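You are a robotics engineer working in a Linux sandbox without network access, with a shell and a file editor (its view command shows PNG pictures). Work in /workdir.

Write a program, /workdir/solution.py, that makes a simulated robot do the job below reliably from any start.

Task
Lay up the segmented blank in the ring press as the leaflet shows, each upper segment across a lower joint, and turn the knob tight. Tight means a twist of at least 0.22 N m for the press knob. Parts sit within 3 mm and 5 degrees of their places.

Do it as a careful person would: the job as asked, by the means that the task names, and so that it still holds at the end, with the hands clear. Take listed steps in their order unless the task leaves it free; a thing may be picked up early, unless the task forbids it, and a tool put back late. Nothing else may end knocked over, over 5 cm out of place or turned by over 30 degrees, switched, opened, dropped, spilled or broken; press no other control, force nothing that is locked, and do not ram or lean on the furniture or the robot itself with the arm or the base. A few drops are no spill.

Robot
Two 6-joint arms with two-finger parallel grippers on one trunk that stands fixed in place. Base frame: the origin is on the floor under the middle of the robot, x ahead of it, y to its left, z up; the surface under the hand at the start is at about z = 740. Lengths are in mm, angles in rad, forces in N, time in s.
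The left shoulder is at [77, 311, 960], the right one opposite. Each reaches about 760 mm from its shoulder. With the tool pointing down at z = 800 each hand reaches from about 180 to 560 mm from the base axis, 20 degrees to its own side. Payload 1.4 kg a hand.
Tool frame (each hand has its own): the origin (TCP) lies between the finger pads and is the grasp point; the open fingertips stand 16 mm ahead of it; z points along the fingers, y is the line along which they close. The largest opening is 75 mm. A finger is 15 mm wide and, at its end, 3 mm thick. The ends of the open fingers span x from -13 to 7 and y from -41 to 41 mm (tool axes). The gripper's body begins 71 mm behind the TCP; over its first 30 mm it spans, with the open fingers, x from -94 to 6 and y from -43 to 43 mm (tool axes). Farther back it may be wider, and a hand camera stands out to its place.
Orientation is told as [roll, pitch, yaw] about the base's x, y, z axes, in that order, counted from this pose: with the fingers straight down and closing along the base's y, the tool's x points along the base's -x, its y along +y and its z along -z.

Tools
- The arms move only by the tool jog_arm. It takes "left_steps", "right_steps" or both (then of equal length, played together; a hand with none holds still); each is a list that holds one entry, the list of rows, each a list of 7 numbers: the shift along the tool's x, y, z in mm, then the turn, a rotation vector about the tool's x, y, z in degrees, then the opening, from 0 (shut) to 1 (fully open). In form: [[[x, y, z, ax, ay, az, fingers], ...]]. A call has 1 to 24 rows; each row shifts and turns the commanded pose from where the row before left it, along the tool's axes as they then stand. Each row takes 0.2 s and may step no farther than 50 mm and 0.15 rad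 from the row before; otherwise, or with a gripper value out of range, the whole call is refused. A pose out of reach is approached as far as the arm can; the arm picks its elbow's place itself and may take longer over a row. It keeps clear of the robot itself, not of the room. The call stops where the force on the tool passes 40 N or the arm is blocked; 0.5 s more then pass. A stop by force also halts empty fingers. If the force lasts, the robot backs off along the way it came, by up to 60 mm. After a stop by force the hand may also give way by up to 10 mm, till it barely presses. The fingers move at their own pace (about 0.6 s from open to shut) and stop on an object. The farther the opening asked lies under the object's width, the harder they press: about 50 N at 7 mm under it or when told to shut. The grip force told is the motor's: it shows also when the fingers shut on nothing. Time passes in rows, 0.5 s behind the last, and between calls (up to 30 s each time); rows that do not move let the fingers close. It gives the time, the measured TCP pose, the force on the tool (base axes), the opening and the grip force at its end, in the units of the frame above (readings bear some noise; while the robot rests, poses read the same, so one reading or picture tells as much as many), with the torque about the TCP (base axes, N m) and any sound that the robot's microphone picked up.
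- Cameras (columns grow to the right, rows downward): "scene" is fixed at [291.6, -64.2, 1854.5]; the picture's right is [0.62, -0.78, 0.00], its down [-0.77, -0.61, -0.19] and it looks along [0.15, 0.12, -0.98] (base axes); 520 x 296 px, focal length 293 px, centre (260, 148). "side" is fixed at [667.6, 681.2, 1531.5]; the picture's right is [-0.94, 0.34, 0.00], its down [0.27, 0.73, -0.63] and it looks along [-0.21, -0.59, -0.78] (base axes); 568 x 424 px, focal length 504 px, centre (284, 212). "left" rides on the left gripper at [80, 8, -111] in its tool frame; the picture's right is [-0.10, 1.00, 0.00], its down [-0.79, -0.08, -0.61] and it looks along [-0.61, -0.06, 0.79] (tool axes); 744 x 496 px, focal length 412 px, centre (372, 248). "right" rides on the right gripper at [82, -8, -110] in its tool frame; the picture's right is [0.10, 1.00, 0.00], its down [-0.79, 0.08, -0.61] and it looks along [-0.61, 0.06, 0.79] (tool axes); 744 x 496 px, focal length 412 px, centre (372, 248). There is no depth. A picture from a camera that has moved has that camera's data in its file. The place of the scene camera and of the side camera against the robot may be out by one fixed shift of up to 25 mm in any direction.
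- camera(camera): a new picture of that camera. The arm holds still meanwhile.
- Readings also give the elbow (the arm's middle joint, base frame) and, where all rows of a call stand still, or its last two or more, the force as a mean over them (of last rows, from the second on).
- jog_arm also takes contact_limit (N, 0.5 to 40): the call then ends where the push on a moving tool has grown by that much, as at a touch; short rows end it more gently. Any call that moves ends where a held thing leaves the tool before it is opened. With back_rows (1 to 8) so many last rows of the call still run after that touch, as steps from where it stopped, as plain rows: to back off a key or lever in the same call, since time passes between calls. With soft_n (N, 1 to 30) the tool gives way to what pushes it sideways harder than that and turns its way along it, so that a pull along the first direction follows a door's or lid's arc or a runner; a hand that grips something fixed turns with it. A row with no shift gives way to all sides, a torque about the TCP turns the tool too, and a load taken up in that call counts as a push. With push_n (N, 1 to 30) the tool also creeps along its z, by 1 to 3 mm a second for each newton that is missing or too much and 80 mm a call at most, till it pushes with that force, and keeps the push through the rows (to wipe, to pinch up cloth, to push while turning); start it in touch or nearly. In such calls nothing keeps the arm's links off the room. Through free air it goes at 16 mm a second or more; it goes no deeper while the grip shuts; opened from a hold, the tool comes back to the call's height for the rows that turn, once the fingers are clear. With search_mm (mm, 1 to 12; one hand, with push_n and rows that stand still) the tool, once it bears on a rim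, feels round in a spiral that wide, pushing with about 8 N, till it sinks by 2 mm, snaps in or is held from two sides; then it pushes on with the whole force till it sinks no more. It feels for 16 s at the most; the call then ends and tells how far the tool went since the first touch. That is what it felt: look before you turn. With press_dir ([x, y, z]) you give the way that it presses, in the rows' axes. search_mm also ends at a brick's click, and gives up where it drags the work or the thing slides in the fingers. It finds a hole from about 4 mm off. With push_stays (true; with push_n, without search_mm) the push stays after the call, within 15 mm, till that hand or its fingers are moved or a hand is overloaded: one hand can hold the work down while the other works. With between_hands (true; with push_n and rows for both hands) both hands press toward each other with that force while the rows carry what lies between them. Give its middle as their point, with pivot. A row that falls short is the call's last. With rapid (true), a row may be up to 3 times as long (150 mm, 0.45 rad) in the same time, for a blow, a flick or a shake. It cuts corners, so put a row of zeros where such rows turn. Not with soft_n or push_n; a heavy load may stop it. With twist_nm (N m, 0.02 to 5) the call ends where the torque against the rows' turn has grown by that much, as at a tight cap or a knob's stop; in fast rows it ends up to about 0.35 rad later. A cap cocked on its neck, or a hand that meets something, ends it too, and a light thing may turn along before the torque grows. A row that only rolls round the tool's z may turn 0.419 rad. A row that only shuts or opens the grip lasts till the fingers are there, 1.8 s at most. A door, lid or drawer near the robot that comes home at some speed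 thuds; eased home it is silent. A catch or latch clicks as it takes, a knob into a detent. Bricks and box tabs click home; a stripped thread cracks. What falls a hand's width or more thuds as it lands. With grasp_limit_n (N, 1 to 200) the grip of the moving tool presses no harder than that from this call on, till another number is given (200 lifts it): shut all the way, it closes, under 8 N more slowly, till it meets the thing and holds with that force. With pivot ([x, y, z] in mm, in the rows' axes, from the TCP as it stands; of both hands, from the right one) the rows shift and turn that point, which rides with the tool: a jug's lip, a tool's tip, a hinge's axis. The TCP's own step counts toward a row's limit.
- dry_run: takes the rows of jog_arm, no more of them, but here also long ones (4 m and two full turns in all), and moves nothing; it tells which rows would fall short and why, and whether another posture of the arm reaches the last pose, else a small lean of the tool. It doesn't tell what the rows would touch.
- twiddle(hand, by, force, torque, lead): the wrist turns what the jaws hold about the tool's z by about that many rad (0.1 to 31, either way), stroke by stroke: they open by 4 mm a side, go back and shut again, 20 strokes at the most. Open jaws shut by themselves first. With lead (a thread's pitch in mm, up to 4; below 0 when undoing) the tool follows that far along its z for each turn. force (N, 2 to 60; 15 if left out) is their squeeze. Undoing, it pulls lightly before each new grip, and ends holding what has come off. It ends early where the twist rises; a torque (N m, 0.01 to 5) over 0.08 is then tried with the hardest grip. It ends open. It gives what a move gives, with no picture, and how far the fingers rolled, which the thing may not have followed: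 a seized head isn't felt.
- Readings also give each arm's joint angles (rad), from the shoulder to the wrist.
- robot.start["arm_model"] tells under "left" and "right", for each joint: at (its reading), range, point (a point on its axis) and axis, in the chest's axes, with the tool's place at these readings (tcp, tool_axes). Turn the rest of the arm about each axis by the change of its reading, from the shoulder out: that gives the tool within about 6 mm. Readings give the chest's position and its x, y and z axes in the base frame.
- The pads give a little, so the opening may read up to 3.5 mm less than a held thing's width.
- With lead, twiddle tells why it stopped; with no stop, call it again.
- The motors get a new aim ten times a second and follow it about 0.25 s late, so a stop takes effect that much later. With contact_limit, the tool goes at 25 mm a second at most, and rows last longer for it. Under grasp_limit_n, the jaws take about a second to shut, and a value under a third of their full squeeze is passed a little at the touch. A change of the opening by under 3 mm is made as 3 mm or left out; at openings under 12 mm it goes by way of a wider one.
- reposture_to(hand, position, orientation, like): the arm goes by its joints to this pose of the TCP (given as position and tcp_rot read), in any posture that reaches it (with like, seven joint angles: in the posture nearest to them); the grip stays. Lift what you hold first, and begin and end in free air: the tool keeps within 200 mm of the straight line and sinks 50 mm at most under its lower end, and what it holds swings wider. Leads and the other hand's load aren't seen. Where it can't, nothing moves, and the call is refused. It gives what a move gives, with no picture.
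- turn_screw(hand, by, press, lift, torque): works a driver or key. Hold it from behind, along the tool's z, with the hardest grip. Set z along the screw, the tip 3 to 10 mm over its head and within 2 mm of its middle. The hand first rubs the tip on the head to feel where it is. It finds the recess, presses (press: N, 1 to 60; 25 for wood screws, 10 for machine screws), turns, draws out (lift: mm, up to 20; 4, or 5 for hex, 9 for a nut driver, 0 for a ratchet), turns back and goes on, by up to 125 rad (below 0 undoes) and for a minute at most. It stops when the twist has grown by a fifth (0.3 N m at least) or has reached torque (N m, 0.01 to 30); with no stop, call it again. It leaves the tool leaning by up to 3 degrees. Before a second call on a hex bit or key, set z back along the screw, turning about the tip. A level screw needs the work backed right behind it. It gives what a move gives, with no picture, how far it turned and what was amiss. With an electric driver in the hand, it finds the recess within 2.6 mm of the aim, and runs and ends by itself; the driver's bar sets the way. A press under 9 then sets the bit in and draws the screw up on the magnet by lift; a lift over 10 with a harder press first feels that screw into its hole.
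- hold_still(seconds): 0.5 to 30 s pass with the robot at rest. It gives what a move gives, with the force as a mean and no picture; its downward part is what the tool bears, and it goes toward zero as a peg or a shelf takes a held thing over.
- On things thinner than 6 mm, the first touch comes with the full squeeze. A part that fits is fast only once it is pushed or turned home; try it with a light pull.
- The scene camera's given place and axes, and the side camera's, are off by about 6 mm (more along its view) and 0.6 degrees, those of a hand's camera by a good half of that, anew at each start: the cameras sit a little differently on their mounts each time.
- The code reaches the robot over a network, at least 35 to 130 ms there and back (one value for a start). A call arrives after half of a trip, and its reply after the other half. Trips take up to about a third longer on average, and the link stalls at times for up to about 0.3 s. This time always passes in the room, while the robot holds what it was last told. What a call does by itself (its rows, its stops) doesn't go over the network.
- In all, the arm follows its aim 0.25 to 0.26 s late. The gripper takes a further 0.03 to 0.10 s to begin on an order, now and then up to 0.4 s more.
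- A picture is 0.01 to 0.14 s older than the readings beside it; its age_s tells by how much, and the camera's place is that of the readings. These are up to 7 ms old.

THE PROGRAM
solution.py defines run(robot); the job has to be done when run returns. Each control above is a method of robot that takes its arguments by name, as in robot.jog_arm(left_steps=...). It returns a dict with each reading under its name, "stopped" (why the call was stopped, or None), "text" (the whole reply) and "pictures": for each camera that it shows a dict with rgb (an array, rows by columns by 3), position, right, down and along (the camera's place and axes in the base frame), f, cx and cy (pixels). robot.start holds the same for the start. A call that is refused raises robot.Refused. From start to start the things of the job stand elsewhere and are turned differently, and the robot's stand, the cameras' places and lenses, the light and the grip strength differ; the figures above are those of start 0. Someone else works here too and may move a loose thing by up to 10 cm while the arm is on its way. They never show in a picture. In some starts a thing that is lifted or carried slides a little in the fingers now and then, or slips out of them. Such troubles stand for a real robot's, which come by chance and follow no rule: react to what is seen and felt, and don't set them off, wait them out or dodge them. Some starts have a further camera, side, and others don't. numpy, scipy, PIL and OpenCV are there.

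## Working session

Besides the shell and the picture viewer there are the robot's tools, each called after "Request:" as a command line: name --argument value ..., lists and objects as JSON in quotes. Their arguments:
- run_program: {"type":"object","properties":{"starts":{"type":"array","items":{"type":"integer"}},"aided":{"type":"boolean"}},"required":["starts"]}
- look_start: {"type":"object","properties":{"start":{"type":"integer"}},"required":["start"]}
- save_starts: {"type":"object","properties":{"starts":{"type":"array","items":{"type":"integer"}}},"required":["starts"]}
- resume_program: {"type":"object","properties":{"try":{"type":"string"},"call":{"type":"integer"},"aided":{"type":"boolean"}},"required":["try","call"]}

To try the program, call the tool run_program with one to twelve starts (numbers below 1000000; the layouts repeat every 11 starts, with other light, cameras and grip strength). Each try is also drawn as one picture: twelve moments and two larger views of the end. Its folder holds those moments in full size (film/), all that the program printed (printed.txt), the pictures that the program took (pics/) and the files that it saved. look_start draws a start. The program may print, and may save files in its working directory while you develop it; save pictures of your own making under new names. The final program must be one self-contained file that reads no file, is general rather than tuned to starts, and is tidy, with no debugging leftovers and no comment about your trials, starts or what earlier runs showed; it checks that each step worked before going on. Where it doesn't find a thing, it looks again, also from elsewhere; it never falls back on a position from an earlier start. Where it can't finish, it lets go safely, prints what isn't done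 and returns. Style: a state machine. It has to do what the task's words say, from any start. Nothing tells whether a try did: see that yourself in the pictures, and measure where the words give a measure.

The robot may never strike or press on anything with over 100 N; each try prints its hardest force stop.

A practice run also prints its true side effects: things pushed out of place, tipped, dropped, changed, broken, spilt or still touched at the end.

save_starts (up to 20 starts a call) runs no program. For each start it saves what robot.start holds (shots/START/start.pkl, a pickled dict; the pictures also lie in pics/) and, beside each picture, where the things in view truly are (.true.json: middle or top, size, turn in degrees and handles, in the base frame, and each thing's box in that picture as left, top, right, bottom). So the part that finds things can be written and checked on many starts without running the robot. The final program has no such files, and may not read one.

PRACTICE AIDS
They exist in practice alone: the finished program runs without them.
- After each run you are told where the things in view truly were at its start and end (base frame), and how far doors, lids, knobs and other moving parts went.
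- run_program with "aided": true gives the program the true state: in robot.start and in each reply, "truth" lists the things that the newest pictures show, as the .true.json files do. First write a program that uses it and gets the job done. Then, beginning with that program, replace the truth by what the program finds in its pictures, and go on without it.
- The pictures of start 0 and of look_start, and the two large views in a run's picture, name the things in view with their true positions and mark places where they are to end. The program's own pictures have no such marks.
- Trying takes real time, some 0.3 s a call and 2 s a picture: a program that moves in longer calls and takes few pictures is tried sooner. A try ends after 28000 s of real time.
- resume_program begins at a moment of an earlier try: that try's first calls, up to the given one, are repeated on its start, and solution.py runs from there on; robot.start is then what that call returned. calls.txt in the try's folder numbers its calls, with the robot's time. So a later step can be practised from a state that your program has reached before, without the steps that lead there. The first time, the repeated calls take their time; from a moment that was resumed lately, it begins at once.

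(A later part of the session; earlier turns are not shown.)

```bash
cd /workdir; p(){ echo "== $1"; grep -n "" runs/033_start$1/log.txt | sed -n "$2,$3p" | cut -d: -f2- | cut -c1-150; }; p 35 622 634; p 36 728 739; p 38 729 748; p 39 760 775; p 39 808 822
```

```text
== 35
[656 1110s] draw in [-0.1, 2.6, -0.5, 0.4, 0.1, 0.2]
[658 1112s] press q0.61 s0.11 d[-0.5 -1.   0.4 -0.9 -0.  -0.1]
[658 1112s] draw in [-0.7, 1.7, -0.1, 0.0, 0.5, -0.3]
[661 1114s] press q0.62 s0.12 d[ 0.3  0.4 -0.4  0.5  0.1  0. ]
[661 1114s] draw in [-0.3, 0.4, 0.1, 0.1, 0.6, 0.1]
[662 1116s] width 27.00
[664 1117s] press? 0.54
[664 1117s] press q0.82 s0.54 d[   1.  -134.8   21.7   13.9   -2.9   20.3]
[664 1117s] TROUBLE the press is not where it was
[664 1117s] state recover
[665 1123s] state look_again
[668 1129s] press q0.83 s0.47 d[-0.4  0.7 -0.4  2.3 -0.1 -0.7]
[668 1129s] state choose
== 36
[794 1325s] at grasp [ 0.1  0.5 -2.2 -1.3  0.6  0.3]
[795 1326s] width 33.80
[797 1328s] held q0.81 s0.94 d[-0.6 -0.4 -0.4 -1.   0.1 -1. ]
[797 1328s] state lay_plate
[800 1334s] held q0.74 s0.94 d[-0.  -0.   0.   0.  -0.   0.2]
[804 1340s] held q0.85 s0.07 d[-2.4  5.6  4.1  0.9  0.1  0. ]
[804 1340s] press? 0.00
[804 1340s] press q0.24 s0.38 d[168.2  -5.7  -3.7  -5.2  -2.   32.5]
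[804 1340s] TROUBLE the press is not where it was
[804 1340s] state recover
[804 1340s] state put_back
[808 1347s] held q0.80 s0.94 d[ 0.   0.   0.   0.  -0.  -0.2]
== 38
[822 1380s] STROKE [  -0.7    0.1   -0.3    0.2   -1.1 -138.6] 11 1728 [ 0.5 -0.4  0.3] [515.4 -46.9] 8.90
[825 1387s] plate q0.66 s0.55 d[-0.3 -0.2 -0.2  0.3 -0.1  0. ]
[825 1387s] knob q0.46 s0.99 d[-0.8 -1.   0.9 -0.5  1.4 -3.3]
[828 1397s] STROKE [ 0.2 -0.7  0.1 -0.9  0.2 86.7] -3 1845 [-0.5 -0.5 -0.6] [515.4 -47.3] 9.50
[830 1402s] plate q0.70 s0.55 d[ 0.   0.8 -0.3  0.3 -0.4  0. ]
[830 1402s] knob q0.51 s0.87 d[-0.5  1.1 -0.4  1.3  1.   4.2]
[832 1411s] TWIST the right arm stopped: stopped in row 24 (right hand): the torque grew by the amount asked; the commanded pose is now the measured o
[833 1413s] TROUBLE the right arm does not reach that far
[833 1413s] state recover
[835 1417s] state look_again
[839 1428s] press q0.90 s0.39 d[ 1.5 -3.   0.3 -0.6 -0.5 -0.4]
[839 1428s] state choose
[839 1428s] saved 839
[839 1428s] state tighten
[839 1428s] STROKES right 33 90 120
[847 1449s] STEADY [-1.4  1.1 -4.2] [-3.1, 0.4, 9.6]
[851 1457s] plate q0.67 s0.45 d[ 1.9  1.7 -0.7  1.  -0.6 -0. ]
[851 1457s] knob q0.64 s0.90 d[-2.5 -2.3  0.1 -2.   1.2  0.3]
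[853 1459s] plate q0.70 s0.59 d[ 0.7  2.   0.2  1.  -0.6 -0. ]
[853 1459s] knob q0.57 s0.91 d[ 0.1  0.1  0.6  1.8 -0.8  1.2]
== 39
[773 1290s] fits 0.85 [ 0.5  1.2 -0.2  0.   0.1  1.1] 0.85 [ 0.5  1.1 -0.2  0.1  0.3  1.1]
[773 1290s] laid q0.85 s0.75 d[ 0.4  0.   0.1 -0.   0.2  0.6]
[773 1290s] insp 10 [ 0.5  1.2 -0.2  0.   0.1  1.1] True
[773 1290s] state choose
[773 1290s] saved 773
[773 1290s] state pick
[773 1290s] pick pla [ 690. -292.  747.] right 9 17
[777 1300s] afresh 0.39 0.00
[777 1300s] refit q0.39 s0.65 d[ 7.4  2.9  2.5  1.1 -0.2  4.9]
[777 1300s] TROUBLE the plate is not where it was
[777 1300s] state recover
[778 1302s] state look_again
[784 1313s] press q0.87 s0.42 d[0.2 2.2 0.  0.6 0.1 0.4]
[784 1313s] state choose
[784 1313s] saved 784
[784 1313s] state search
== 39
[799 1348s] laid q0.87 s0.75 d[ 0.  0. -0. -0. -0. -0.]
[799 1348s] insp 10 [ 0.5  1.2 -0.2 -0.   0.   1. ] True
[799 1348s] state choose
[799 1348s] saved 799
[799 1348s] state pick
[799 1348s] pick pla [ 697. -292.  747.] right 9 17
[803 1359s] afresh 0.41 0.00
[803 1359s] refit q0.41 s0.61 d[  8.4   1.6   0.2   0.3  -0.4 -10.6]
[803 1359s] TROUBLE the plate is not where it was
[803 1359s] state recover
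[804 1361s] state look_again
[810 1374s] press q0.85 s0.53 d[-0.1  0.2 -0.6  0.1  0.3  0. ]
[810 1374s] state choose
[810 1374s] saved 810
[810 1374s] state search
```

```bash
cd /workdir; p(){ echo "== $1"; grep -n "" runs/033_start$1/log.txt | sed -n "$2,$3p" | cut -d: -f2- | cut -c1-190; }; p 44 1036 1058; p 45 74 84; sed -n 940,943p runs/033_start44/calls.txt | cut -c1-300
```

```text
== 44
[927 1469s] held q0.55 s0.85 d[-0.   0.   0.1 -0.1 -0.1 -0. ]
[927 1469s] plate q0.72 s0.42 d[ 1.6 -0.1  2.2 -0.1 -0.3 -0. ]
[929 1471s] held q0.53 s0.85 d[-0.   0.  -0.1 -0.1  0.  -0. ]
[929 1471s] plate q0.68 s0.45 d[ 0.   0.2 -0.  -0.  -0.3  0. ]
[929 1471s] hold [-2.2 -0.3  5.9  0.1  0.7 -0.3] [2.8, -0.9, -0.8, -0.5, -0.6, 0.0]
[931 1473s] held q0.58 s0.84 d[-0.   0.   0.  -0.1 -0.1 -0. ]
[931 1473s] plate q0.67 s0.44 d[ 0.  -0.2 -0.2 -0.1 -0.3  0. ]
[931 1473s] hold [-0.5 -0.2  5.2 -1.2  0.   1.8] [1.1, -1.2, -0.4, 0.4, -0.1, -0.2]
[934 1477s] held q0.57 s0.84 d[-0.   0.   0.  -0.1 -0.1 -0. ]
[934 1477s] plate q0.70 s0.44 d[-0.1  0.   0.2 -0.1 -0.4  0. ]
[934 1477s] hold [-0.6 -0.8  4.7 -1.7 -0.1  2.1] [1.1, -0.5, -0.1, 0.8, -0.0, -0.3]
[937 1480s] KNOB [-0.8  0.9 -0.9 -0.9  0.1  2.1]
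[938 1485s] KNOB [  3.4  -1.5  -2.2  -1.1  -1.3 -57.7]
[939 1487s] KNOB rise [-1.   1.5  5.9]
[942 1497s] TROUBLE the left arm stopped: stopped in row 10 (left hand): the force on the tool passed its limit at 40 N (the readings are from after the stop); the commanded pose is now the 
[942 1497s] state recover
[943 1499s] state put_back
[946 1503s] held q0.57 s0.85 d[-0.   0.  -0.  -0.2 -0.5  0. ]
[950 1509s] refit q0.70 s1.00 d[-0.9 -0.6 -1.3 -0.  -1.  -0.1]
[950 1509s] STAGED kno [561. 151. 748.]
[950 1509s] state look_again
[956 1520s] press q0.70 s0.40 d[-0.1  0.4 -2.3 -0.6 -0.4 -0. ]
[956 1520s] state choose
== 45
[165 383s] width 27.20
[167 385s] held q0.77 s0.89 d[ 0.5  0.1 -0.5  0.2 -0.6  0.2]
[167 385s] state lay_segment
[171 395s] held q0.76 s0.89 d[ 0.2 -0.   0.  -0.  -0.1 -0.1]
[171 395s] press? 0.17
[171 395s] press q0.22 s0.39 d[ 46.2 -26.    7.5  -1.1   3.    0.3]
[171 395s] TROUBLE the press is not where it was
[171 395s] state recover
[172 399s] state put_back
[175 405s] held q0.72 s0.89 d[ 0.3 -0.   0.   0.  -0.1 -0. ]
[179 411s] afresh 0.64 0.63
940 1488.9 s jog_arm
941 1494.3 s jog_arm
942 1497.0 s jog_arm
943 1499.2 s jog_arm
```

```bash
cd /workdir; python3 tmp/sv.py 033_start35:661,664 033_start36:804 033_start39:777 033_start44:934 033_start45:171; sed -n 1,400p runs/033_start44/calls.txt | tail -3; grep -nE "^9[3-5][0-9] " runs/033_start44/calls.txt | head -30 | tr '\n' ';'; cat tmp/sv.py
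```

```text
398 711.5 s jog_arm
399 712.5 s jog_arm
400 712.6 s camera
930:930 1473.3 s jog_arm;931:931 1473.4 s camera;932:932 1475.2 s jog_arm;933:933 1476.9 s jog_arm;934:934 1477.0 s camera;935:935 1478.2 s jog_arm;936:936 1479.2 s jog_arm;937:937 1480.2 s jog_arm;938:938 1484.9 s jog_arm;939:939 1487.1 s jog_arm;940:940 1488.9 s jog_arm;941:941 1494.3 s jog_arm;942:942 1497.0 s jog_arm;943:943 1499.2 s jog_arm;944:944 1502.6 s jog_arm;945:945 1503.4 s reposture_to;946:946 1503.5 s camera;947:947 1506.0 s jog_arm;948:948 1507.3 s jog_arm;949:949 1509.3 s jog_arm;950:950 1509.4 s camera;951:951 1512.8 s jog_arm;952:952 1514.0 s jog_arm;953:953 1514.1 s camera;954:954 1519.2 s jog_arm;955:955 1520.4 s jog_arm;956:956 1520.5 s camera;957:957 1524.0 s jog_arm;958:958 1524.8 s reposture_to;959:959 1525.0 s camera;import sys,cv2;sys.path.insert(0,'/workdir/tmp')
from plot import grid
# sv.py run:call ... [crop=x0,y0,x1,y1] [sc=..]
crop=(258,150,858,600);sc=1;cols=2;ims=[]
for a in sys.argv[1:]:
    if a.startswith('crop='): crop=tuple(map(int,a[5:].split(',')))
    elif a.startswith('sc='): sc=float(a[3:])
    elif a.startswith('cols='): cols=int(a[5:])
    else:
        r,ks=a.split(':')
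        for k in ks.split(','):
            im=cv2.imread(f'/workdir/runs/{r}/v{int(k):04d}.jpg')[crop[1]:crop[3],crop[0]:crop[2]]
            im=(255*(im/255.)**.75).astype('uint8');im=cv2.resize(im,None,fx=sc,fy=sc,interpolation=cv2.INTER_AREA);cv2.putText(im,f'{r[-6:]}:{k}',(4,16),0,.5,(0,255,255));ims.append(im)
grid(ims,cols)
```

View /workdir/tmp/m.png

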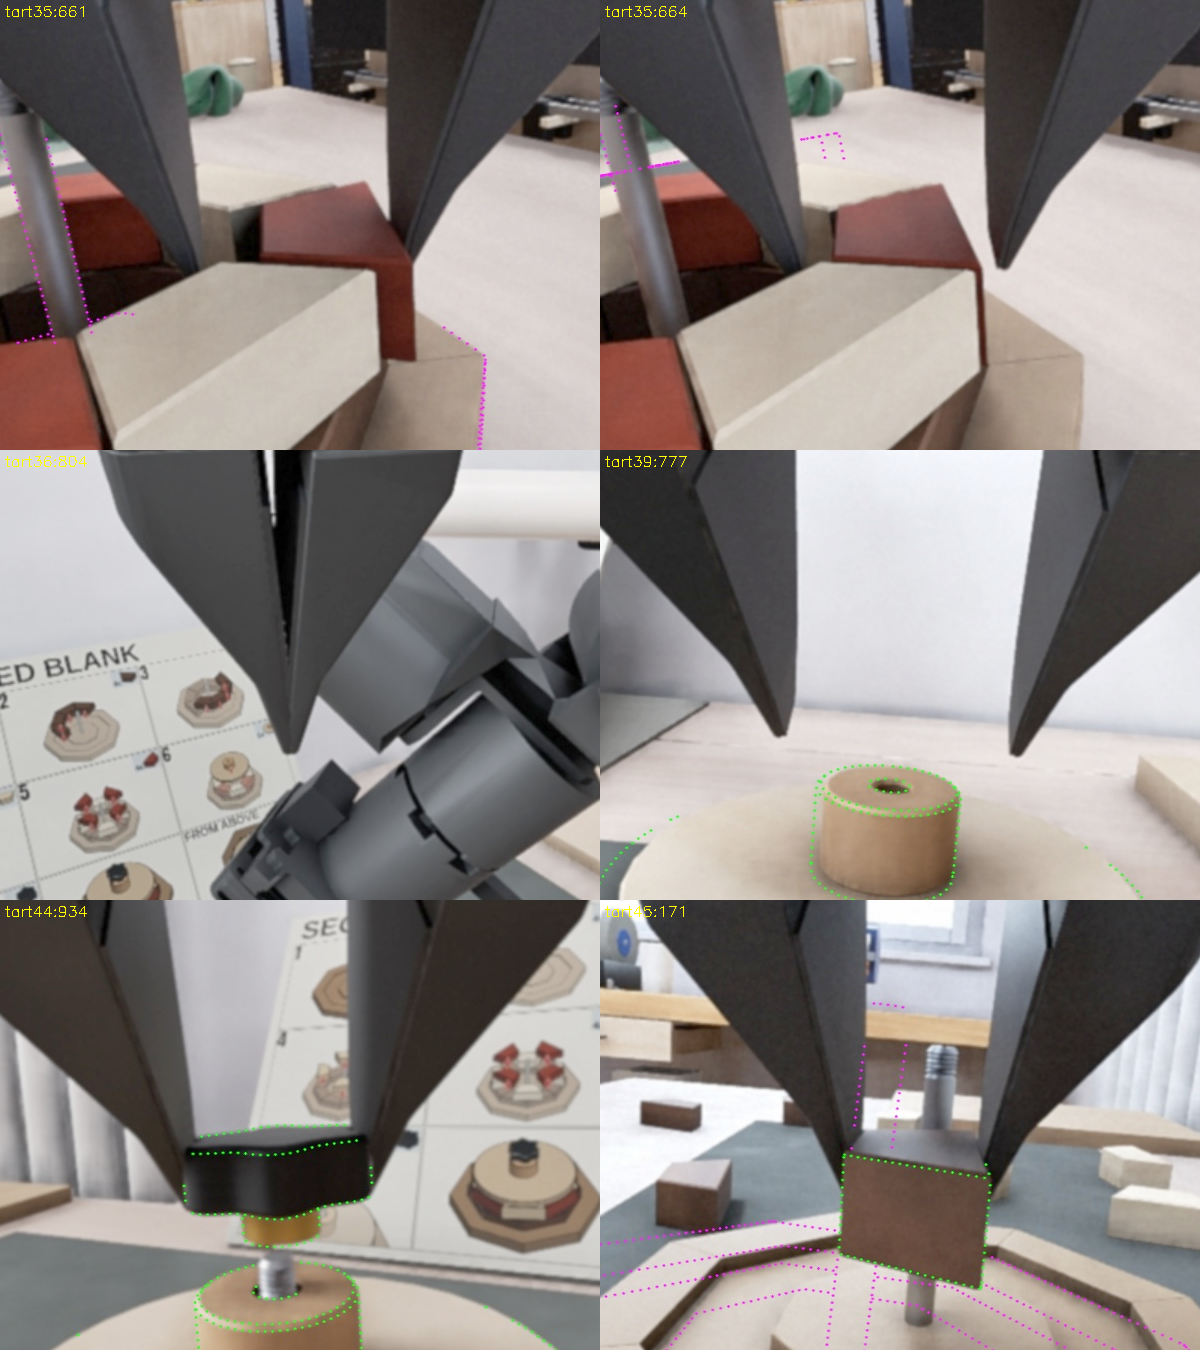

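```bash
cd /workdir && wc src/*.py && cat build.sh && cat src/skills.py
```

```text
   242   1432  12191 src/arm.py
   297   2303  18844 src/choose.py
    69    508   4263 src/colour.py
    63    464   3338 src/devarm.py
    34    267   1810 src/grasp.py
   279   1251  13112 src/job.py
   160    777   5372 src/kin.py
   123    906   6956 src/plan.py
   418   2758  21895 src/scene.py
    98    741   5098 src/shapes.py
   729   4386  38047 src/skills.py
   294   1787  13642 src/vis.py
  2806  17580 144568 total
#!/bin/sh
cd /workdir; cat src/kin.py src/vis.py src/shapes.py src/arm.py src/colour.py src/grasp.py src/scene.py src/plan.py src/choose.py src/skills.py src/job.py "$@" > solution.py


# --------------------------------------------------------------------------- moving and looking

class Mover:
    """Takes the arms around the scene and finds things with their cameras."""
    PRESS_VIEWS = ((330, 0, 15, 0), (300, 35, 35, 20), (240, 0, 60, -30), (300, -35, 35, 30), (360, -15, 45, -35), (250, 15, 45, 0))

    def __init__(self, robot):
        self.scene = Scene(robot)
        self.arms = self.scene.arms
        self.busy = list(self.arms)
        self.random = np.random.default_rng(0)

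    def room(self, arm):
        other = self.scene.other(arm)
        return Room(self.scene, arm, [other.held], whole_hand(other.side, other.T, other.width))

    def move(self, arm, q, opening=None):
        """Takes the arm to the joints by a free way."""
        if arm.ease(q) < 0.5:
            raise Trouble(f"the {arm.name} arm does not reach that far")
        if arm not in self.busy:
            self.busy.append(arm)
        load = None if arm.held is None else apply(arm.in_hand, arm.held.shape.dots)
        arm.follow(self.room(arm).way(q, max(arm.width, opening or 0.0), load), opening=opening, corners=True)

    def travel(self, arm, T, opening=None):
        """Takes the tool to the pose, the other arm having made room."""
        self.park(self.scene.other(arm))
        self.move(arm, arm.kin.inverse(T), opening)
        arm.regain()

    def withdraw(self, arm):
        arm.follow(Room(self.scene, arm).way_out(arm.width), 14)

    def clear(self, arm):
        """Lets go of anything that the hand does not carry, and takes it up out of the work."""
        if arm.held is None and arm.opening == 0 and arm.width > 3:
            arm.grip(arm.width + SPARE)
        if arm in self.busy and arm.T[2, 3] < MAT_Z + ROD_TOP + 30:
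            self.withdraw(arm)

    def park(self, arm):
        if arm in self.busy:
            self.move(arm, arm.kin.inverse(tool_pose((290, 470 * arm.side, 950), 35 * arm.side, 10)))
            self.busy.remove(arm)

    def nearest_arm(self, spot):
        free = [arm for arm in self.arms if arm.held is None]
        return min(free, key=lambda arm: norm(spot - arm.kin.base))

    def look_at(self, arm, spot, distance, turn=0.0, steepest=15, spin=0.0, opening=0.0, alone=True):
        """A view of the spot, or None if the arm cannot get one."""
        if alone:
            self.park(self.scene.other(arm))
        q = self.room(arm).viewpoint(spot, distance, turn, steepest, spin, opening)
        if q is None:
            return None
        self.move(arm, q)
        if arm.opening != opening:
            arm.grip(opening)
        return self.scene.look(arm)

    def calibrate(self):
        """Finds the press, and the errors of both arms from how they see it; tells whether all views agree."""
        scene, sightings = self.scene, []

        def sight(arm, view):
            fit = scene.sight_press(view) if view is not None else Fit(None)
            if fit.quality > 0.7:
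                sightings.append((arm, arm.joints, inv(view.T) @ squared_up(fit.T)))
                scene.press = Thing(RING_PRESS, calibrate(self.arms, sightings)[0])
                if scene.first_sighting is None:
                    scene.first_sighting, scene.home = sightings[0], scene.press.T

        first_y = 60 if scene.press is None else scene.press.p[1]
        for distance, y in itertools.product((380, 320), (first_y, 220, -120, -260, 340)):
            spot = np.array([570, y, MAT_Z])
            if not sightings:
                sight(self.nearest_arm(spot), self.look_at(self.nearest_arm(spot), spot, distance))
        if not sightings:
            return False
        first = sightings[0][0]
        for arm, views in ((first, self.PRESS_VIEWS[:-1]), (scene.other(first), self.PRESS_VIEWS), (first, self.PRESS_VIEWS[-1:])):
            for view in views:
                sight(arm, self.look_at(arm, scene.press.p + 20 * UP, *view))
        misses = calibrate(self.arms, sightings)[1]
        arm, joints, seen = scene.first_sighting
        home = arm.kin.forward(joints + arm.bend(joints)) @ arm.mount @ seen
        scene.given = scene.press.T
        scene.home = scene.given if norm((home - scene.given)[:2, 3]) < 10 else shift((*home[:2, 3], MAT_Z))
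        LOG("CAL", len(sightings), misses.max(), scene.press.p, (scene.home - scene.given)[:2, 3])
        return misses.max() < 6 and all(sum(s[0] is arm for s in sightings) >= 3 for arm in self.arms)

    def survey(self):
        scene = self.scene
        for arm in sorted(self.arms, key=lambda arm: arm not in self.busy):
            ys = [y for y in scene.home[1, 3] + np.array([-360, -130, 130, 360]) if self.nearest_arm(np.array([500, y, MAT_Z])) is arm]
            for x, y in [(x, y) for x, way in ((660, 1), (510, -1), (360, 1)) for y in ys[::way]]:
                view = self.look_at(arm, np.array([x, y, MAT_Z]), 340)
                if view is not None:
                    scene.take_stock(view)

    def take_stock(self, arm, view):
        """Takes stock from the view; a segment that has gone missing may lie askew, which a second view has to bear out."""
        scene = self.scene
        scene.take_stock(view)
        for kind in scene.missing():
            thing = scene.detect_askew(scene.colours(view), kind) if kind.shape is SEGMENT and kind in scene.maybe_askew else None
            if thing is not None:
                ray = thing.p - view.eye
                turn = -math.copysign(35, np.cross(thing.p - arm.kin.base, ray)[2])
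                second = self.look_at(arm, thing.p, 265, turn, 25) or self.look_at(arm, thing.p, 300, -turn, 35)
                LOG("ASKEW", kind.name[:3], thing.p.round(), round(tilt_of(thing.T) / DEG), second and scene.bears_out(second, thing))
                if second is None or scene.bears_out(second, thing):
                    scene.things.append(thing)

    def look_over(self, spot, forget=0.0, vary=0.0):
        """Takes stock of the things around the spot, afresh of those within forget (mm); vary picks another view."""
        scene, arm = self.scene, self.nearest_arm(spot)
        turn, steepest, spin = vary * self.random.uniform((-30, -10, -20), (30, 20, 20))
        view = (self.look_at(arm, spot, 265, turn, 25 + int(steepest), spin) or self.look_at(arm, spot, 320)
                or self.look_at(arm, spot, 400))
        if view is not None:
            stale = [t for t in scene.loose if norm((t.p - spot)[:2]) < forget]
            scene.forget(stale)
            known = scene.loose
            self.take_stock(arm, view)
            for old, new in itertools.product(stale, scene.loose):
                if new not in known and old.kind is new.kind and norm(old.p - new.p) < 100:
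                    new.failures = max(new.failures, old.failures)

    def look_over_press(self, arm):
        """Finds the press from afar, and takes stock of what lies on it and around it."""
        scene, other = self.scene, self.scene.other(arm)
        turn, steepest = self.random.uniform((-25, 20), (25, 45))
        for eye, view in itertools.product((arm, other), ((290, turn, int(steepest)), (330, 0, 25), (400, 25, 35))):
            view = self.look_at(eye, scene.press.p + 25 * UP, *view, opening=Arm.OPEN)
            if view is not None and self.sees_press(view, 12):
                return self.take_stock(eye, view)
        raise Trouble("the press is not to be seen")

    def sees_press(self, view, reach=6):
        """Corrects the pose of the press, which is sought farther off if it is not within reach (mm)."""
        scene, press = self.scene, self.scene.press
        fit = search(view, PRESS, [press.T], int(reach * view.scale_at(press.p)), (reach, reach, 3, 1.5, 1.5, 4), scene.bodies(press))
        if fit.quality < 0.6:
            LOG("press?", fit.quality)
            fit = max(fit, scene.sight_press(view), key=lambda fit: fit.quality)
        LOG("press", view, press, fit)
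        if fit.quality < 0.55 or tilt_of(fit.T) > 5 * DEG:
            return False
        scene.move_press(squared_up(fit.T, yaw_of(press.T)))
        return True

    def refit(self, view, thing, reach):
        """Corrects the pose of a thing that lies within reach (mm) of where it was."""
        scene = self.scene
        if thing is scene.press:
            if not self.sees_press(view, reach):
                raise Trouble("the press is not where it was")
            return
        ray, others = unit(thing.p - view.eye), scene.bodies(thing)
        guesses = [shift(ray * depth) @ turned(thing.T, turn) for turn in (0, -6, 6) for depth in (0, -5, 5)]
        fit = search(view, thing.shape, guesses, int(reach * view.scale_at(thing.p)), (reach, reach, 4, 6, 6, 10),
                     others + [scene.mat], keep=5)
        fit.quality *= scene.grounding(thing.shape, fit.T, others)
        if fit.quality < 0.7 and norm((thing.p - scene.press.p)[:2]) > 92:
            afresh = scene.find_afresh(view, thing)
            LOG("afresh", fit.quality, afresh.quality)
            fit = afresh if afresh.quality > fit.quality + 0.05 else fit
        LOG("refit", view, thing, fit)
        if fit.quality < 0.5:
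            raise Trouble(f"the {thing.kind.name} is not where it was")
        thing.T = fit.T

    def sight_held(self, arm, view, first=False):
        """Finds the held thing in the hand, where it may have slid and turned since it was last seen."""
        thing = arm.held
        thing.T = arm.T @ arm.in_hand
        fit = self.fit_sunk(view, thing) if thing.shape is KNOB else self.fit_held(arm, view, first)
        LOG("held", view, thing, fit)
        if fit.quality < 0.4:
            raise Trouble(f"the {thing.kind.name} is not in the hand as it should be")
        thing.T, arm.in_hand = fit.T, inv(arm.T) @ fit.T

    def fit_sunk(self, view, thing):
        """The best fit of a held thing whose distance the picture does not show: it is taken to slide only downwards."""
        fits = [refine(view, thing.shape, lifted(thing.T, -sunk), (0.1, 0.1, 4, 0.3, 0.3, 0.5), self.scene.bodies(thing),
                       reaches=(3, 2.2, 1.6, 1.6)) for sunk in (0, -2, 2, 4, 6, 8)]
        return max(fits, key=lambda fit: fit.quality - 0.008 * abs(fit.T[2, 3] - thing.p[2]))

    def fit_held(self, arm, view, first):
        thing = arm.held
        shape, others, axes = HELD_SEGMENT if thing.shape is SEGMENT else thing.shape, self.scene.bodies(thing), arm.T[:3, :3]

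        def sought(swings, depths, reach):
            ray, pixels = unit(thing.p - view.eye), int(reach * view.scale_at(thing.p))
            guesses = [arm.T @ pose(about(1, swing * DEG)) @ arm.in_hand for swing in swings]
            guesses += [shift(ray * depth) @ thing.T for depth in depths]
            fits = [search(view, shape, [guess], pixels, (reach, 1.0, reach, 2, 8, 2), others, axes) for guess in guesses]
            return max(fits, key=lambda fit: fit.quality - 0.02 * ((fit.T - thing.T)[:3, 3] @ axes[:, 1]) ** 2)

        fit = refine(view, shape, thing.T, (1.5, 0.5, 1.5, 1, 2, 1), others, axes, reaches=(2.2, 1.6, 1.6, 1.6))
        afresh = sought((0, -3, 3), (-2.5, 2.5), 6)
        if afresh.quality > fit.quality + (0.0 if first else 0.1):
            fit = afresh
        if fit.quality < 0.55:
            wider = sought((0, -8, 8, -16, 16, -25, 25), (-6, 6), 12)
            fit = wider if wider.quality > fit.quality + 0.05 else fit
        return fit


# --------------------------------------------------------------------------- handling loose things

class Handler(Mover):
    """Picks things up, puts them down and slides them over the table."""

    def reach_down(self, arm, thing, G, opening):
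        """Brings the open fingers around the thing, to the pose G in the frame of its stance."""
        grasps, stance = thing.grasps, thing.stance
        self.travel(arm, lifted(stance @ G, LIFT), opening)
        for _ in range(3):
            self.refit(self.scene.look(arm), thing, 16)
            if thing.grasps is not grasps or norm(difference(stance, thing.stance)[3:]) > 20 * DEG:
                raise Misjudged(f"the {thing.kind.name} does not lie as it seemed to")
            if norm((thing.stance @ G - arm.T)[:2, 3]) < 7:
                break
            arm.line(lifted(thing.stance @ G, LIFT - 4))
        goal = thing.stance @ G
        arm.settle(lifted(goal, (arm.T - goal)[2, 3]), arm.weights(goal[:3, :3], (6, 2, 8, 4, 8, 4)), 2)
        arm.line(lifted(goal, 2.5))
        arm.settle(goal, arm.weights(WORLD, (2.5, 2.5, 1.5, 3, 3, 3)))
        LOG("at grasp", difference(goal, arm.T))

    def pick(self, arm, thing, g):
        """Takes the thing with its grasp number g and lifts it."""
        G, width = thing.grasps.T[g], thing.grasps.width[g]
        self.reach_down(arm, thing, G, width + SPARE)
        arm.grip(0.0)
        LOG("width", arm.width)
        if abs(arm.width + 1.0 - width) > 3.5:
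            raise Trouble(f"the fingers missed the {thing.kind.name}")
        arm.held, thing.seat = thing, None
        arm.in_hand = inv(nudged(G, difference(thing.stance @ G, arm.T) * [1, 0, 1, 0, 1, 0])) @ thing.in_stance
        arm.line(lifted(arm.T, LIFT - 2), 14)
        self.sight_held(arm, self.scene.look(arm), first=True)

    def let_go(self, arm, spare=SPARE):
        thing, arm.held = arm.held, None
        thing.T = arm.T @ arm.in_hand
        arm.grip(arm.width + spare)

    def put_down(self, arm, goal, T):
        """Sets the held thing down on the table, with the tool at the goal and the thing near the pose T."""
        scene, thing = self.scene, arm.held
        self.travel(arm, lifted(goal, LIFT))
        self.sight_held(arm, scene.look(arm))
        arm.line(lifted(goal, -1.0 - min(scene.hover(thing.shape, goal @ arm.in_hand), 2.0)))
        self.let_go(arm)
        thing.T = pose(T[:3, :3], (*thing.p[:2], T[2, 3]))
        self.withdraw(arm)
        self.refit(scene.look(arm), thing, 8)

    def tip_over(self, arm, goal, way):
        """Stands the held segment on an edge, leaning to its flat side, and draws the fingers the given way from under it."""
        scene, thing = self.scene, arm.held
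        self.travel(arm, lifted(goal, LIFT))
        self.sight_held(arm, scene.look(arm))
        goal = lifted(goal, -min(scene.hover(thing.shape, goal @ arm.in_hand), 3.0))
        arm.line(lifted(goal, 2), 8)
        arm.land(goal[2, 3] - 0.5, 3)
< truncated lines 290-458 >
...   for _ in range(3):
            if abs(miss[1]) > 0.6 or abs(miss[5]) > 1.6 * DEG:
                self.draw_in(arm, aim)
                thing.T = self.scene.press.T @ T
            offset, flat = self.sight_laid(arm, thing)
            miss = difference(self.scene.press.T @ T, thing.T)
            LOG("centred", miss)
            if not flat or abs(miss[1]) < 0.8 and abs(miss[5]) < 2.5 * DEG:
                break
            aim = nudged(aim, -0.4 * np.clip(miss, -1.5, 1.5) * [0, 1, 0, 0, 0, 1])
        return offset, flat

    def leave(self, arm, thing, offset, flat):
        """Takes the hand away from a laid segment, which keeps its seat only if it sits there."""
        LOG("LAID", thing.kind.name[:3], SEATS.index(thing.seat), offset, flat)
        if not flat or norm(offset[:2]) > 3.0:
            thing.seat, thing.failures = None, thing.failures + 1
        self.withdraw(arm)

    def nudge(self, arm, thing, g, seat):
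        """Puts right an upper segment that lies flat on its seat, without lifting it."""
        self.reach_down(arm, thing, thing.grasps.T[g], WIDE + SPARE)
        arm.in_hand, thing.seat = inv(thing.grasps.T[g]), seat
        self.sight_laid(arm, thing)
        along = difference(self.scene.press.T @ seat.T, thing.T)[0]
        self.leave(arm, thing, *self.centre(arm, thing, seat.near(along, self.between_neighbours(seat)[1])))

    def lay_segment(self, arm, seat):
        """Lays the held segment in its seat; it comes down outside its neighbours and goes in from there."""
        scene, thing = self.scene, arm.held
        up = 5.5 if seat.layer else 9.0
        aside = (10.0 if seat.layer else 6.5) * any(seat.adjoins(t.seat) for t in scene.laid)
        self.travel(arm, self.tool_for(arm, seat.near(out=aside, up=LIFT + 3)))
        self.sight_over_press(arm, 12)
        if not Room(scene, arm).space(self.tool_for(arm, seat.near(up=up)), arm.width + SPARE - 4):
            raise Trouble(f"the {thing.kind.name} is held in a way that leaves the hand no room")
        for attempt in range(2):
            above = self.tool_for(arm, seat.near(out=aside, up=LIFT))
            if attempt or norm((above - arm.T)[:3, 3]) > 12:
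                arm.line(above)
            if aside:
                arm.settle(above, arm.weights((scene.press.T @ seat.T)[:3, :3], (1.5, 3, 6, 3, 3, 2)))
            goal = self.tool_for(arm, seat.near(out=aside, up=up + 2))
            arm.line(goal, 8)
            if (arm.T - goal)[2, 3] < 7.5:
                break
        else:
            raise Trouble(f"something is in the way of the {thing.kind.name}")
        if seat.layer:
            along, out = self.between_neighbours(seat)
            self.touch_down(arm, seat.near(along, 8.5 if aside else out))
            self.let_go(arm)
            thing.seat = seat
            self.leave(arm, thing, *self.centre(arm, thing, seat.near(along, out)))
        else:
            self.hold_at(arm, seat.near(up=up), (0.8, 0.65, 2.0, 2.5, 1.5, 1.3), self.sight_over_press)
            LOG("rel", difference(scene.press.T @ seat.T, thing.T))
            self.let_go(arm)
            thing.seat, thing.T = seat, scene.press.T @ seat.T
            self.leave(arm, thing, *self.sight_laid(arm, thing))

    def inspect(self, layer):
        """Looks at a layer with both cameras and frees the seat of the segment that sits worst; tells whether all sit."""
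        scene, views = self.scene, []
        for arm in sorted(self.arms, key=lambda arm: arm not in self.busy):
            view, before = self.look_at(arm, scene.press.p + 30 * UP, 245, steepest=20, opening=Arm.OPEN), scene.press.T
            if view is not None and self.sees_press(view, 12):
                for earlier in views:
                    earlier.move(scene.press.T @ inv(before))
                views.append(view)
        if not views:
            raise Trouble("the press is not to be seen")
        views[-1].companions = views[:-1]
        things = [t for t in scene.laid if t.seat.layer == layer]

        def fault(thing):
            offset, flat = self.fit_laid(views[-1], thing)
            LOG("insp", SEATS.index(thing.seat), offset, flat)
            limits = np.array([2.5, 2.5, 3.5 * DEG])
            if layer:
                limits = np.array([2.6 if len(things) == 8 else 2.0, 1.2, 3 * DEG]) + min(thing.failures, 2) * np.array([0.1, 0.4, 0.5 * DEG])
            return (np.abs(offset[[0, 1, 5]] - (0, 0.5 * layer, 0)) / limits).max() + 2 * (not flat)

        faults = [fault(thing) for thing in things]
        worst = things[np.argmax(faults)]
        if max(faults) > 1:
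            LOG("UNSEATED", SEATS.index(worst.seat), max(faults))
            worst.seat, worst.failures = None, worst.failures + 1
        return max(faults) <= 1

    def sight_from_aside(self, arm):
        """Places the press against the held thing as the other arm's camera sees the two."""
        scene, thing = self.scene, arm.held
        view = scene.look(scene.other(arm))
        thing.T = expected = arm.T @ arm.in_hand
        guesses = [shift(unit(thing.p - view.eye) * depth) @ expected for depth in (0, -6, 6, -12, 12)]
        fit = search(view, thing.shape, guesses, int(16 * view.scale_at(thing.p)), (12, 12, 8, 4, 4, 0.1), keep=5)
        LOG("held", view, thing, fit)
        if fit.quality < 0.5:
            raise Trouble(f"the {thing.kind.name} is not to be seen over the rod")
        thing.T = fit.T
        scene.move_press(fit.T @ inv(expected) @ scene.press.T)
        self.refit(view, scene.press, 16)
        scene.move_press(expected @ inv(fit.T) @ scene.press.T)
        thing.T = expected

    def watch(self, arm):
        """Has the other arm look at the rod from its side."""
        watcher = self.scene.other(arm)
        for view in ((290, 0, 45), (320, 0, 40), (290, 20 * watcher.side, 45), (370, 0, 45)):
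            if self.look_at(watcher, self.scene.press.p + 60 * UP, *view, alone=False) is not None:
                return
        raise Trouble(f"the {watcher.name} camera gets no view of the rod")

    def lay_plate(self, arm, seat, turn):
        """Threads the held plate on the rod and lowers it on the ring."""
        scene, thing = self.scene, arm.held

        def at(up):
            return turned(seat.near(up=up), turn)

        def height():
            return difference(scene.press.T @ seat.T, thing.T)[2]

        self.travel(arm, self.tool_for(arm, at(seat.travel + 22)))
        self.sight_held(arm, scene.look(arm))
        self.watch(arm)
        self.sight_from_aside(arm)
        for _ in range(7):
            arm.line(self.tool_for(arm, at(seat.travel + 5)), 6)
            self.hold_at(arm, at(seat.travel + 3), (0.6, 0.6, 1.6, 1.2, 1.2, 20), self.sight_from_aside)
            arm.line(self.tool_for(arm, at(seat.travel - 12)), 4)
            self.sight_from_aside(arm)
            LOG("PLATE", difference(scene.press.T @ at(seat.travel), thing.T))
            if height() < seat.travel - 3.5:
                break
        else:
            raise Trouble("the plate does not go on the rod")
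        for over in (0, 3, 7, 12):
            before = height()
            arm.line(self.tool_for(arm, at(-over)), 5)
            self.sight_from_aside(arm)
            LOG("PLATE", difference(scene.press.T @ at(0), thing.T))
            if height() < 1.5 or before - 1.0 < height() < 4.0:
                break
        self.let_go(arm)
        thing.seat, thing.T = seat, scene.press.T @ at(0)
        self.withdraw(arm)
        view = scene.look(scene.other(arm))
        self.refit(view, scene.press, 16)
        self.refit(view, thing, 6)
        LOG("LAID plate", difference(scene.press.T @ at(0), thing.T))
        if height() > 3.5 or tilt_of(thing.T) > 4 * DEG:
            thing.seat = None
            raise Trouble("the plate does not lie flat on the ring")
        thing.T = pose(about(2, yaw_of(thing.T)), thing.p)

    def sight_over_plate(self, arm, reach=6):
        """Finds the plate's hub, and with it the rod, and the knob if it is held, with the hand's own camera."""
        scene = self.scene
        view, plate = scene.look(arm), scene.the(TOP_PLATE)
        if arm.held is not None:
            self.sight_held(arm, view)
        guesses = [shift(unit(plate.p - view.eye) * depth) @ plate.T for depth in reach * np.array([0, -0.5, 0.5, -1, 1])]
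        others = scene.bodies(plate, *(t for t in scene.laid if t.shape is SEGMENT))
        fit = search(view, PLATE, guesses, int(reach * view.scale_at(plate.p)), (reach, reach, 4, 1, 1, 0.1), others, keep=5)
        LOG("plate", view, plate, fit)
        if fit.quality < 0.45:
            raise Trouble("the plate is not where it was")
        scene.move_press(shift(apply(fit.T, PLATE_TOP * UP) - apply(plate.T, PLATE_TOP * UP)) @ scene.press.T)
        return view

    def turn_knob(self, arm, degrees, sink, **options):
        """Turns the gripped knob clockwise about the rod, aiming to sink meanwhile (mm); tells whether the twist rose."""
        knob, before = self.scene.the(STAR_KNOB), arm.T
        shares = np.linspace(0, 1, int(degrees / 8) + 2)[1:]
        shifts = np.outer(shares, -(sink + degrees * PITCH / 360) * UP)
        poses = pose(about(2, -shares * degrees * DEG), knob.p + shifts) @ shift(-knob.p) @ before
        try:
            arm.trace(poses, **options)
        except Stopped as stop:
            LOG("TWIST", stop, arm.moment * 100)
            if "torque" not in str(stop):
                raise
            return True
        finally:
            motion = arm.T @ inv(before)
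            knob.T, self.turned = rigid(motion @ knob.T), self.turned - yaw_of(motion) / DEG
        return False

    def start_knob(self, arm, seat, start, length):
        """Sets the held knob on the rod's end and gives it a first turn, which a light pull has to prove."""
        scene, knob = self.scene, arm.held
        on_end = turned(seat.near(up=seat.travel), start)
        self.travel(arm, self.tool_for(arm, lifted(on_end, 22)))
        self.sight_over_plate(arm, 12)
        ahead = unit((inv(scene.press.T) @ arm.T @ arm.mount)[:3, 2] * (1, 1, 0))
        for aside in (0, 2.2, -2.2, 0, 4, -4):
            T = shift(aside * ahead) @ on_end
            arm.line(self.tool_for(arm, lifted(T, 8)), 8)
            self.hold_at(arm, T, (0.8, 0.8, 1.8, 1.5, 1.5, 8), self.sight_over_plate, 4.5)
            arm.land(self.tool_for(arm, T)[2, 3] - 1.5, 3)
            LOG("KNOB", difference(scene.press.T @ on_end, arm.T @ arm.in_hand))
            self.turned = 0.0
            self.turn_knob(arm, min(length, 60), 4.0, step=25)
            low = arm.T
            LOG("KNOB", difference(scene.press.T @ on_end, arm.T @ arm.in_hand))
            arm.line(lifted(low, 8), 3)
            LOG("KNOB rise", (arm.T - low)[:3, 3])
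            if (arm.T - low)[2, 3] < 2.8:
                self.let_go(arm)
                knob.seat = seat
                return self.withdraw(arm)
            arm.line(lifted(arm.T, 5))
        raise Trouble("the knob does not take the thread")

    def sight_knob(self, arm):
        """Finds the knob on the rod; returns its offset from its seat on the hub."""
        scene, knob = self.scene, self.scene.the(STAR_KNOB)
        view = self.sight_over_plate(arm, 10)
        place = scene.press.T @ knob.seat.T
        level = pose(about(2, yaw_of(knob.T)), (*place[:2, 3], knob.p[2]))
        fit = search(view, KNOB, list(turned(level, (0, -15, 15, 30))), 8, (1.5, 1.5, 3, 1, 1, 15), scene.bodies(knob), keep=4)
        LOG("knob", view, knob, fit)
        if fit.quality < 0.4:
            raise Trouble("the knob is not on the rod")
        knob.T = pose(about(2, yaw_of(fit.T)), fit.T[:3, 3])
        return difference(place, knob.T)

    def steady(self, arm, T):
        """Sets the shut fingers on the plate, at the pose T, and leaves them pressing on it."""
        self.travel(arm, lifted(T, LIFT), 0.0)
        arm.line(lifted(T, 4), 8)
        arm.land(T[2, 3] - 4, 3)
        arm.bear_down(self.STEADYING_FORCE)
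        LOG("STEADY", (arm.T - T)[:3, 3], REC.reply[arm.name + "_wrist_force"])
        if (T - arm.T)[2, 3] > 12:
            raise Trouble("the fingers missed the plate")

    def stroke(self, arm, degrees):
        """One stroke at the knob with a light grip; tells whether the twist has stopped it, and a slow second try too.

        The strokes are quick while the knob runs freely, since the upper ring creeps as long as the fingers hold it.
        """
        knob, helper = self.scene.the(STAR_KNOB), self.scene.other(arm)
        pace = dict(step=90, rapid=True) if self.turned + degrees < self.FREE_TURN else dict(step=36, twist_nm=self.TWIST)
        try:
            arm.grip(0.0, grasp_limit_n=self.KNOB_GRIP)
            if not self.turn_knob(arm, degrees, 0.0, release=KNOB_OPENING, **pace):
                return False
            helper.command, before = helper.reading, self.turned
            tight = self.turn_knob(arm, 20, 0.0, step=9, opening=0.0, twist_nm=self.TWIST) and self.turned < before + 16
            LOG("again", self.turned - before, arm.width)
            if not tight:
                helper.bear_down(self.STEADYING_FORCE)
            return tight
        finally:
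            arm.grip(KNOB_OPENING, grasp_limit_n=200)

    def tighten(self, arm, G, start, length, prop):
        """Turns the knob down till it is tight, while the other hand, at the pose prop, steadies the plate."""
        scene, knob, helper = self.scene, self.scene.the(STAR_KNOB), self.scene.other(arm)
        LOG("STROKES", arm.name, round(tilt_of(G) / DEG), start, length)

        def tool(turn, up=1.5):
            return pose(about(2, yaw_of(scene.press.T) + turn * DEG), knob.p + up * UP) @ G

        self.steady(helper, prop)
        self.move(arm, arm.kin.inverse(tool(start, 25)), KNOB_OPENING)
        arm.regain()
        self.sight_knob(arm)
        arm.line(tool(start))
        heights = []
        while len(heights) < 8 or heights[-1] < heights[-8] - 0.5:
            offset = self.sight_knob(arm)
            heights.append(offset[2])
            turn, place, before = start - (start + 12 - offset[5] / DEG) % 60 + 12, knob.p, self.turned
            if abs(turn - start) > 14:
                arm.line(tool(turn))
            arm.settle(tool(turn), arm.weights(WORLD, (2, 2, 2, 4, 4, 5)), 2)
            tight = self.stroke(arm, max(turn - start + length, 20.0))
            LOG("STROKE", offset, round(turn - start), round(self.turned), knob.p - place, scene.press.p[:2], REC.reply[helper.name + "_wrist_force"][2])
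            knob.T = pose(about(2, yaw_of(knob.T)), place - (self.turned - before) * PITCH / 360 * UP)
            if tight and offset[2] < 3.0:
                self.withdraw(arm)
                return self.park(arm)
            arm.trace([tool(t) for t in np.linspace(turn - self.turned + before, start, 12)[1:]], 48)
        raise Trouble("the knob neither goes down nor gets tight")
```

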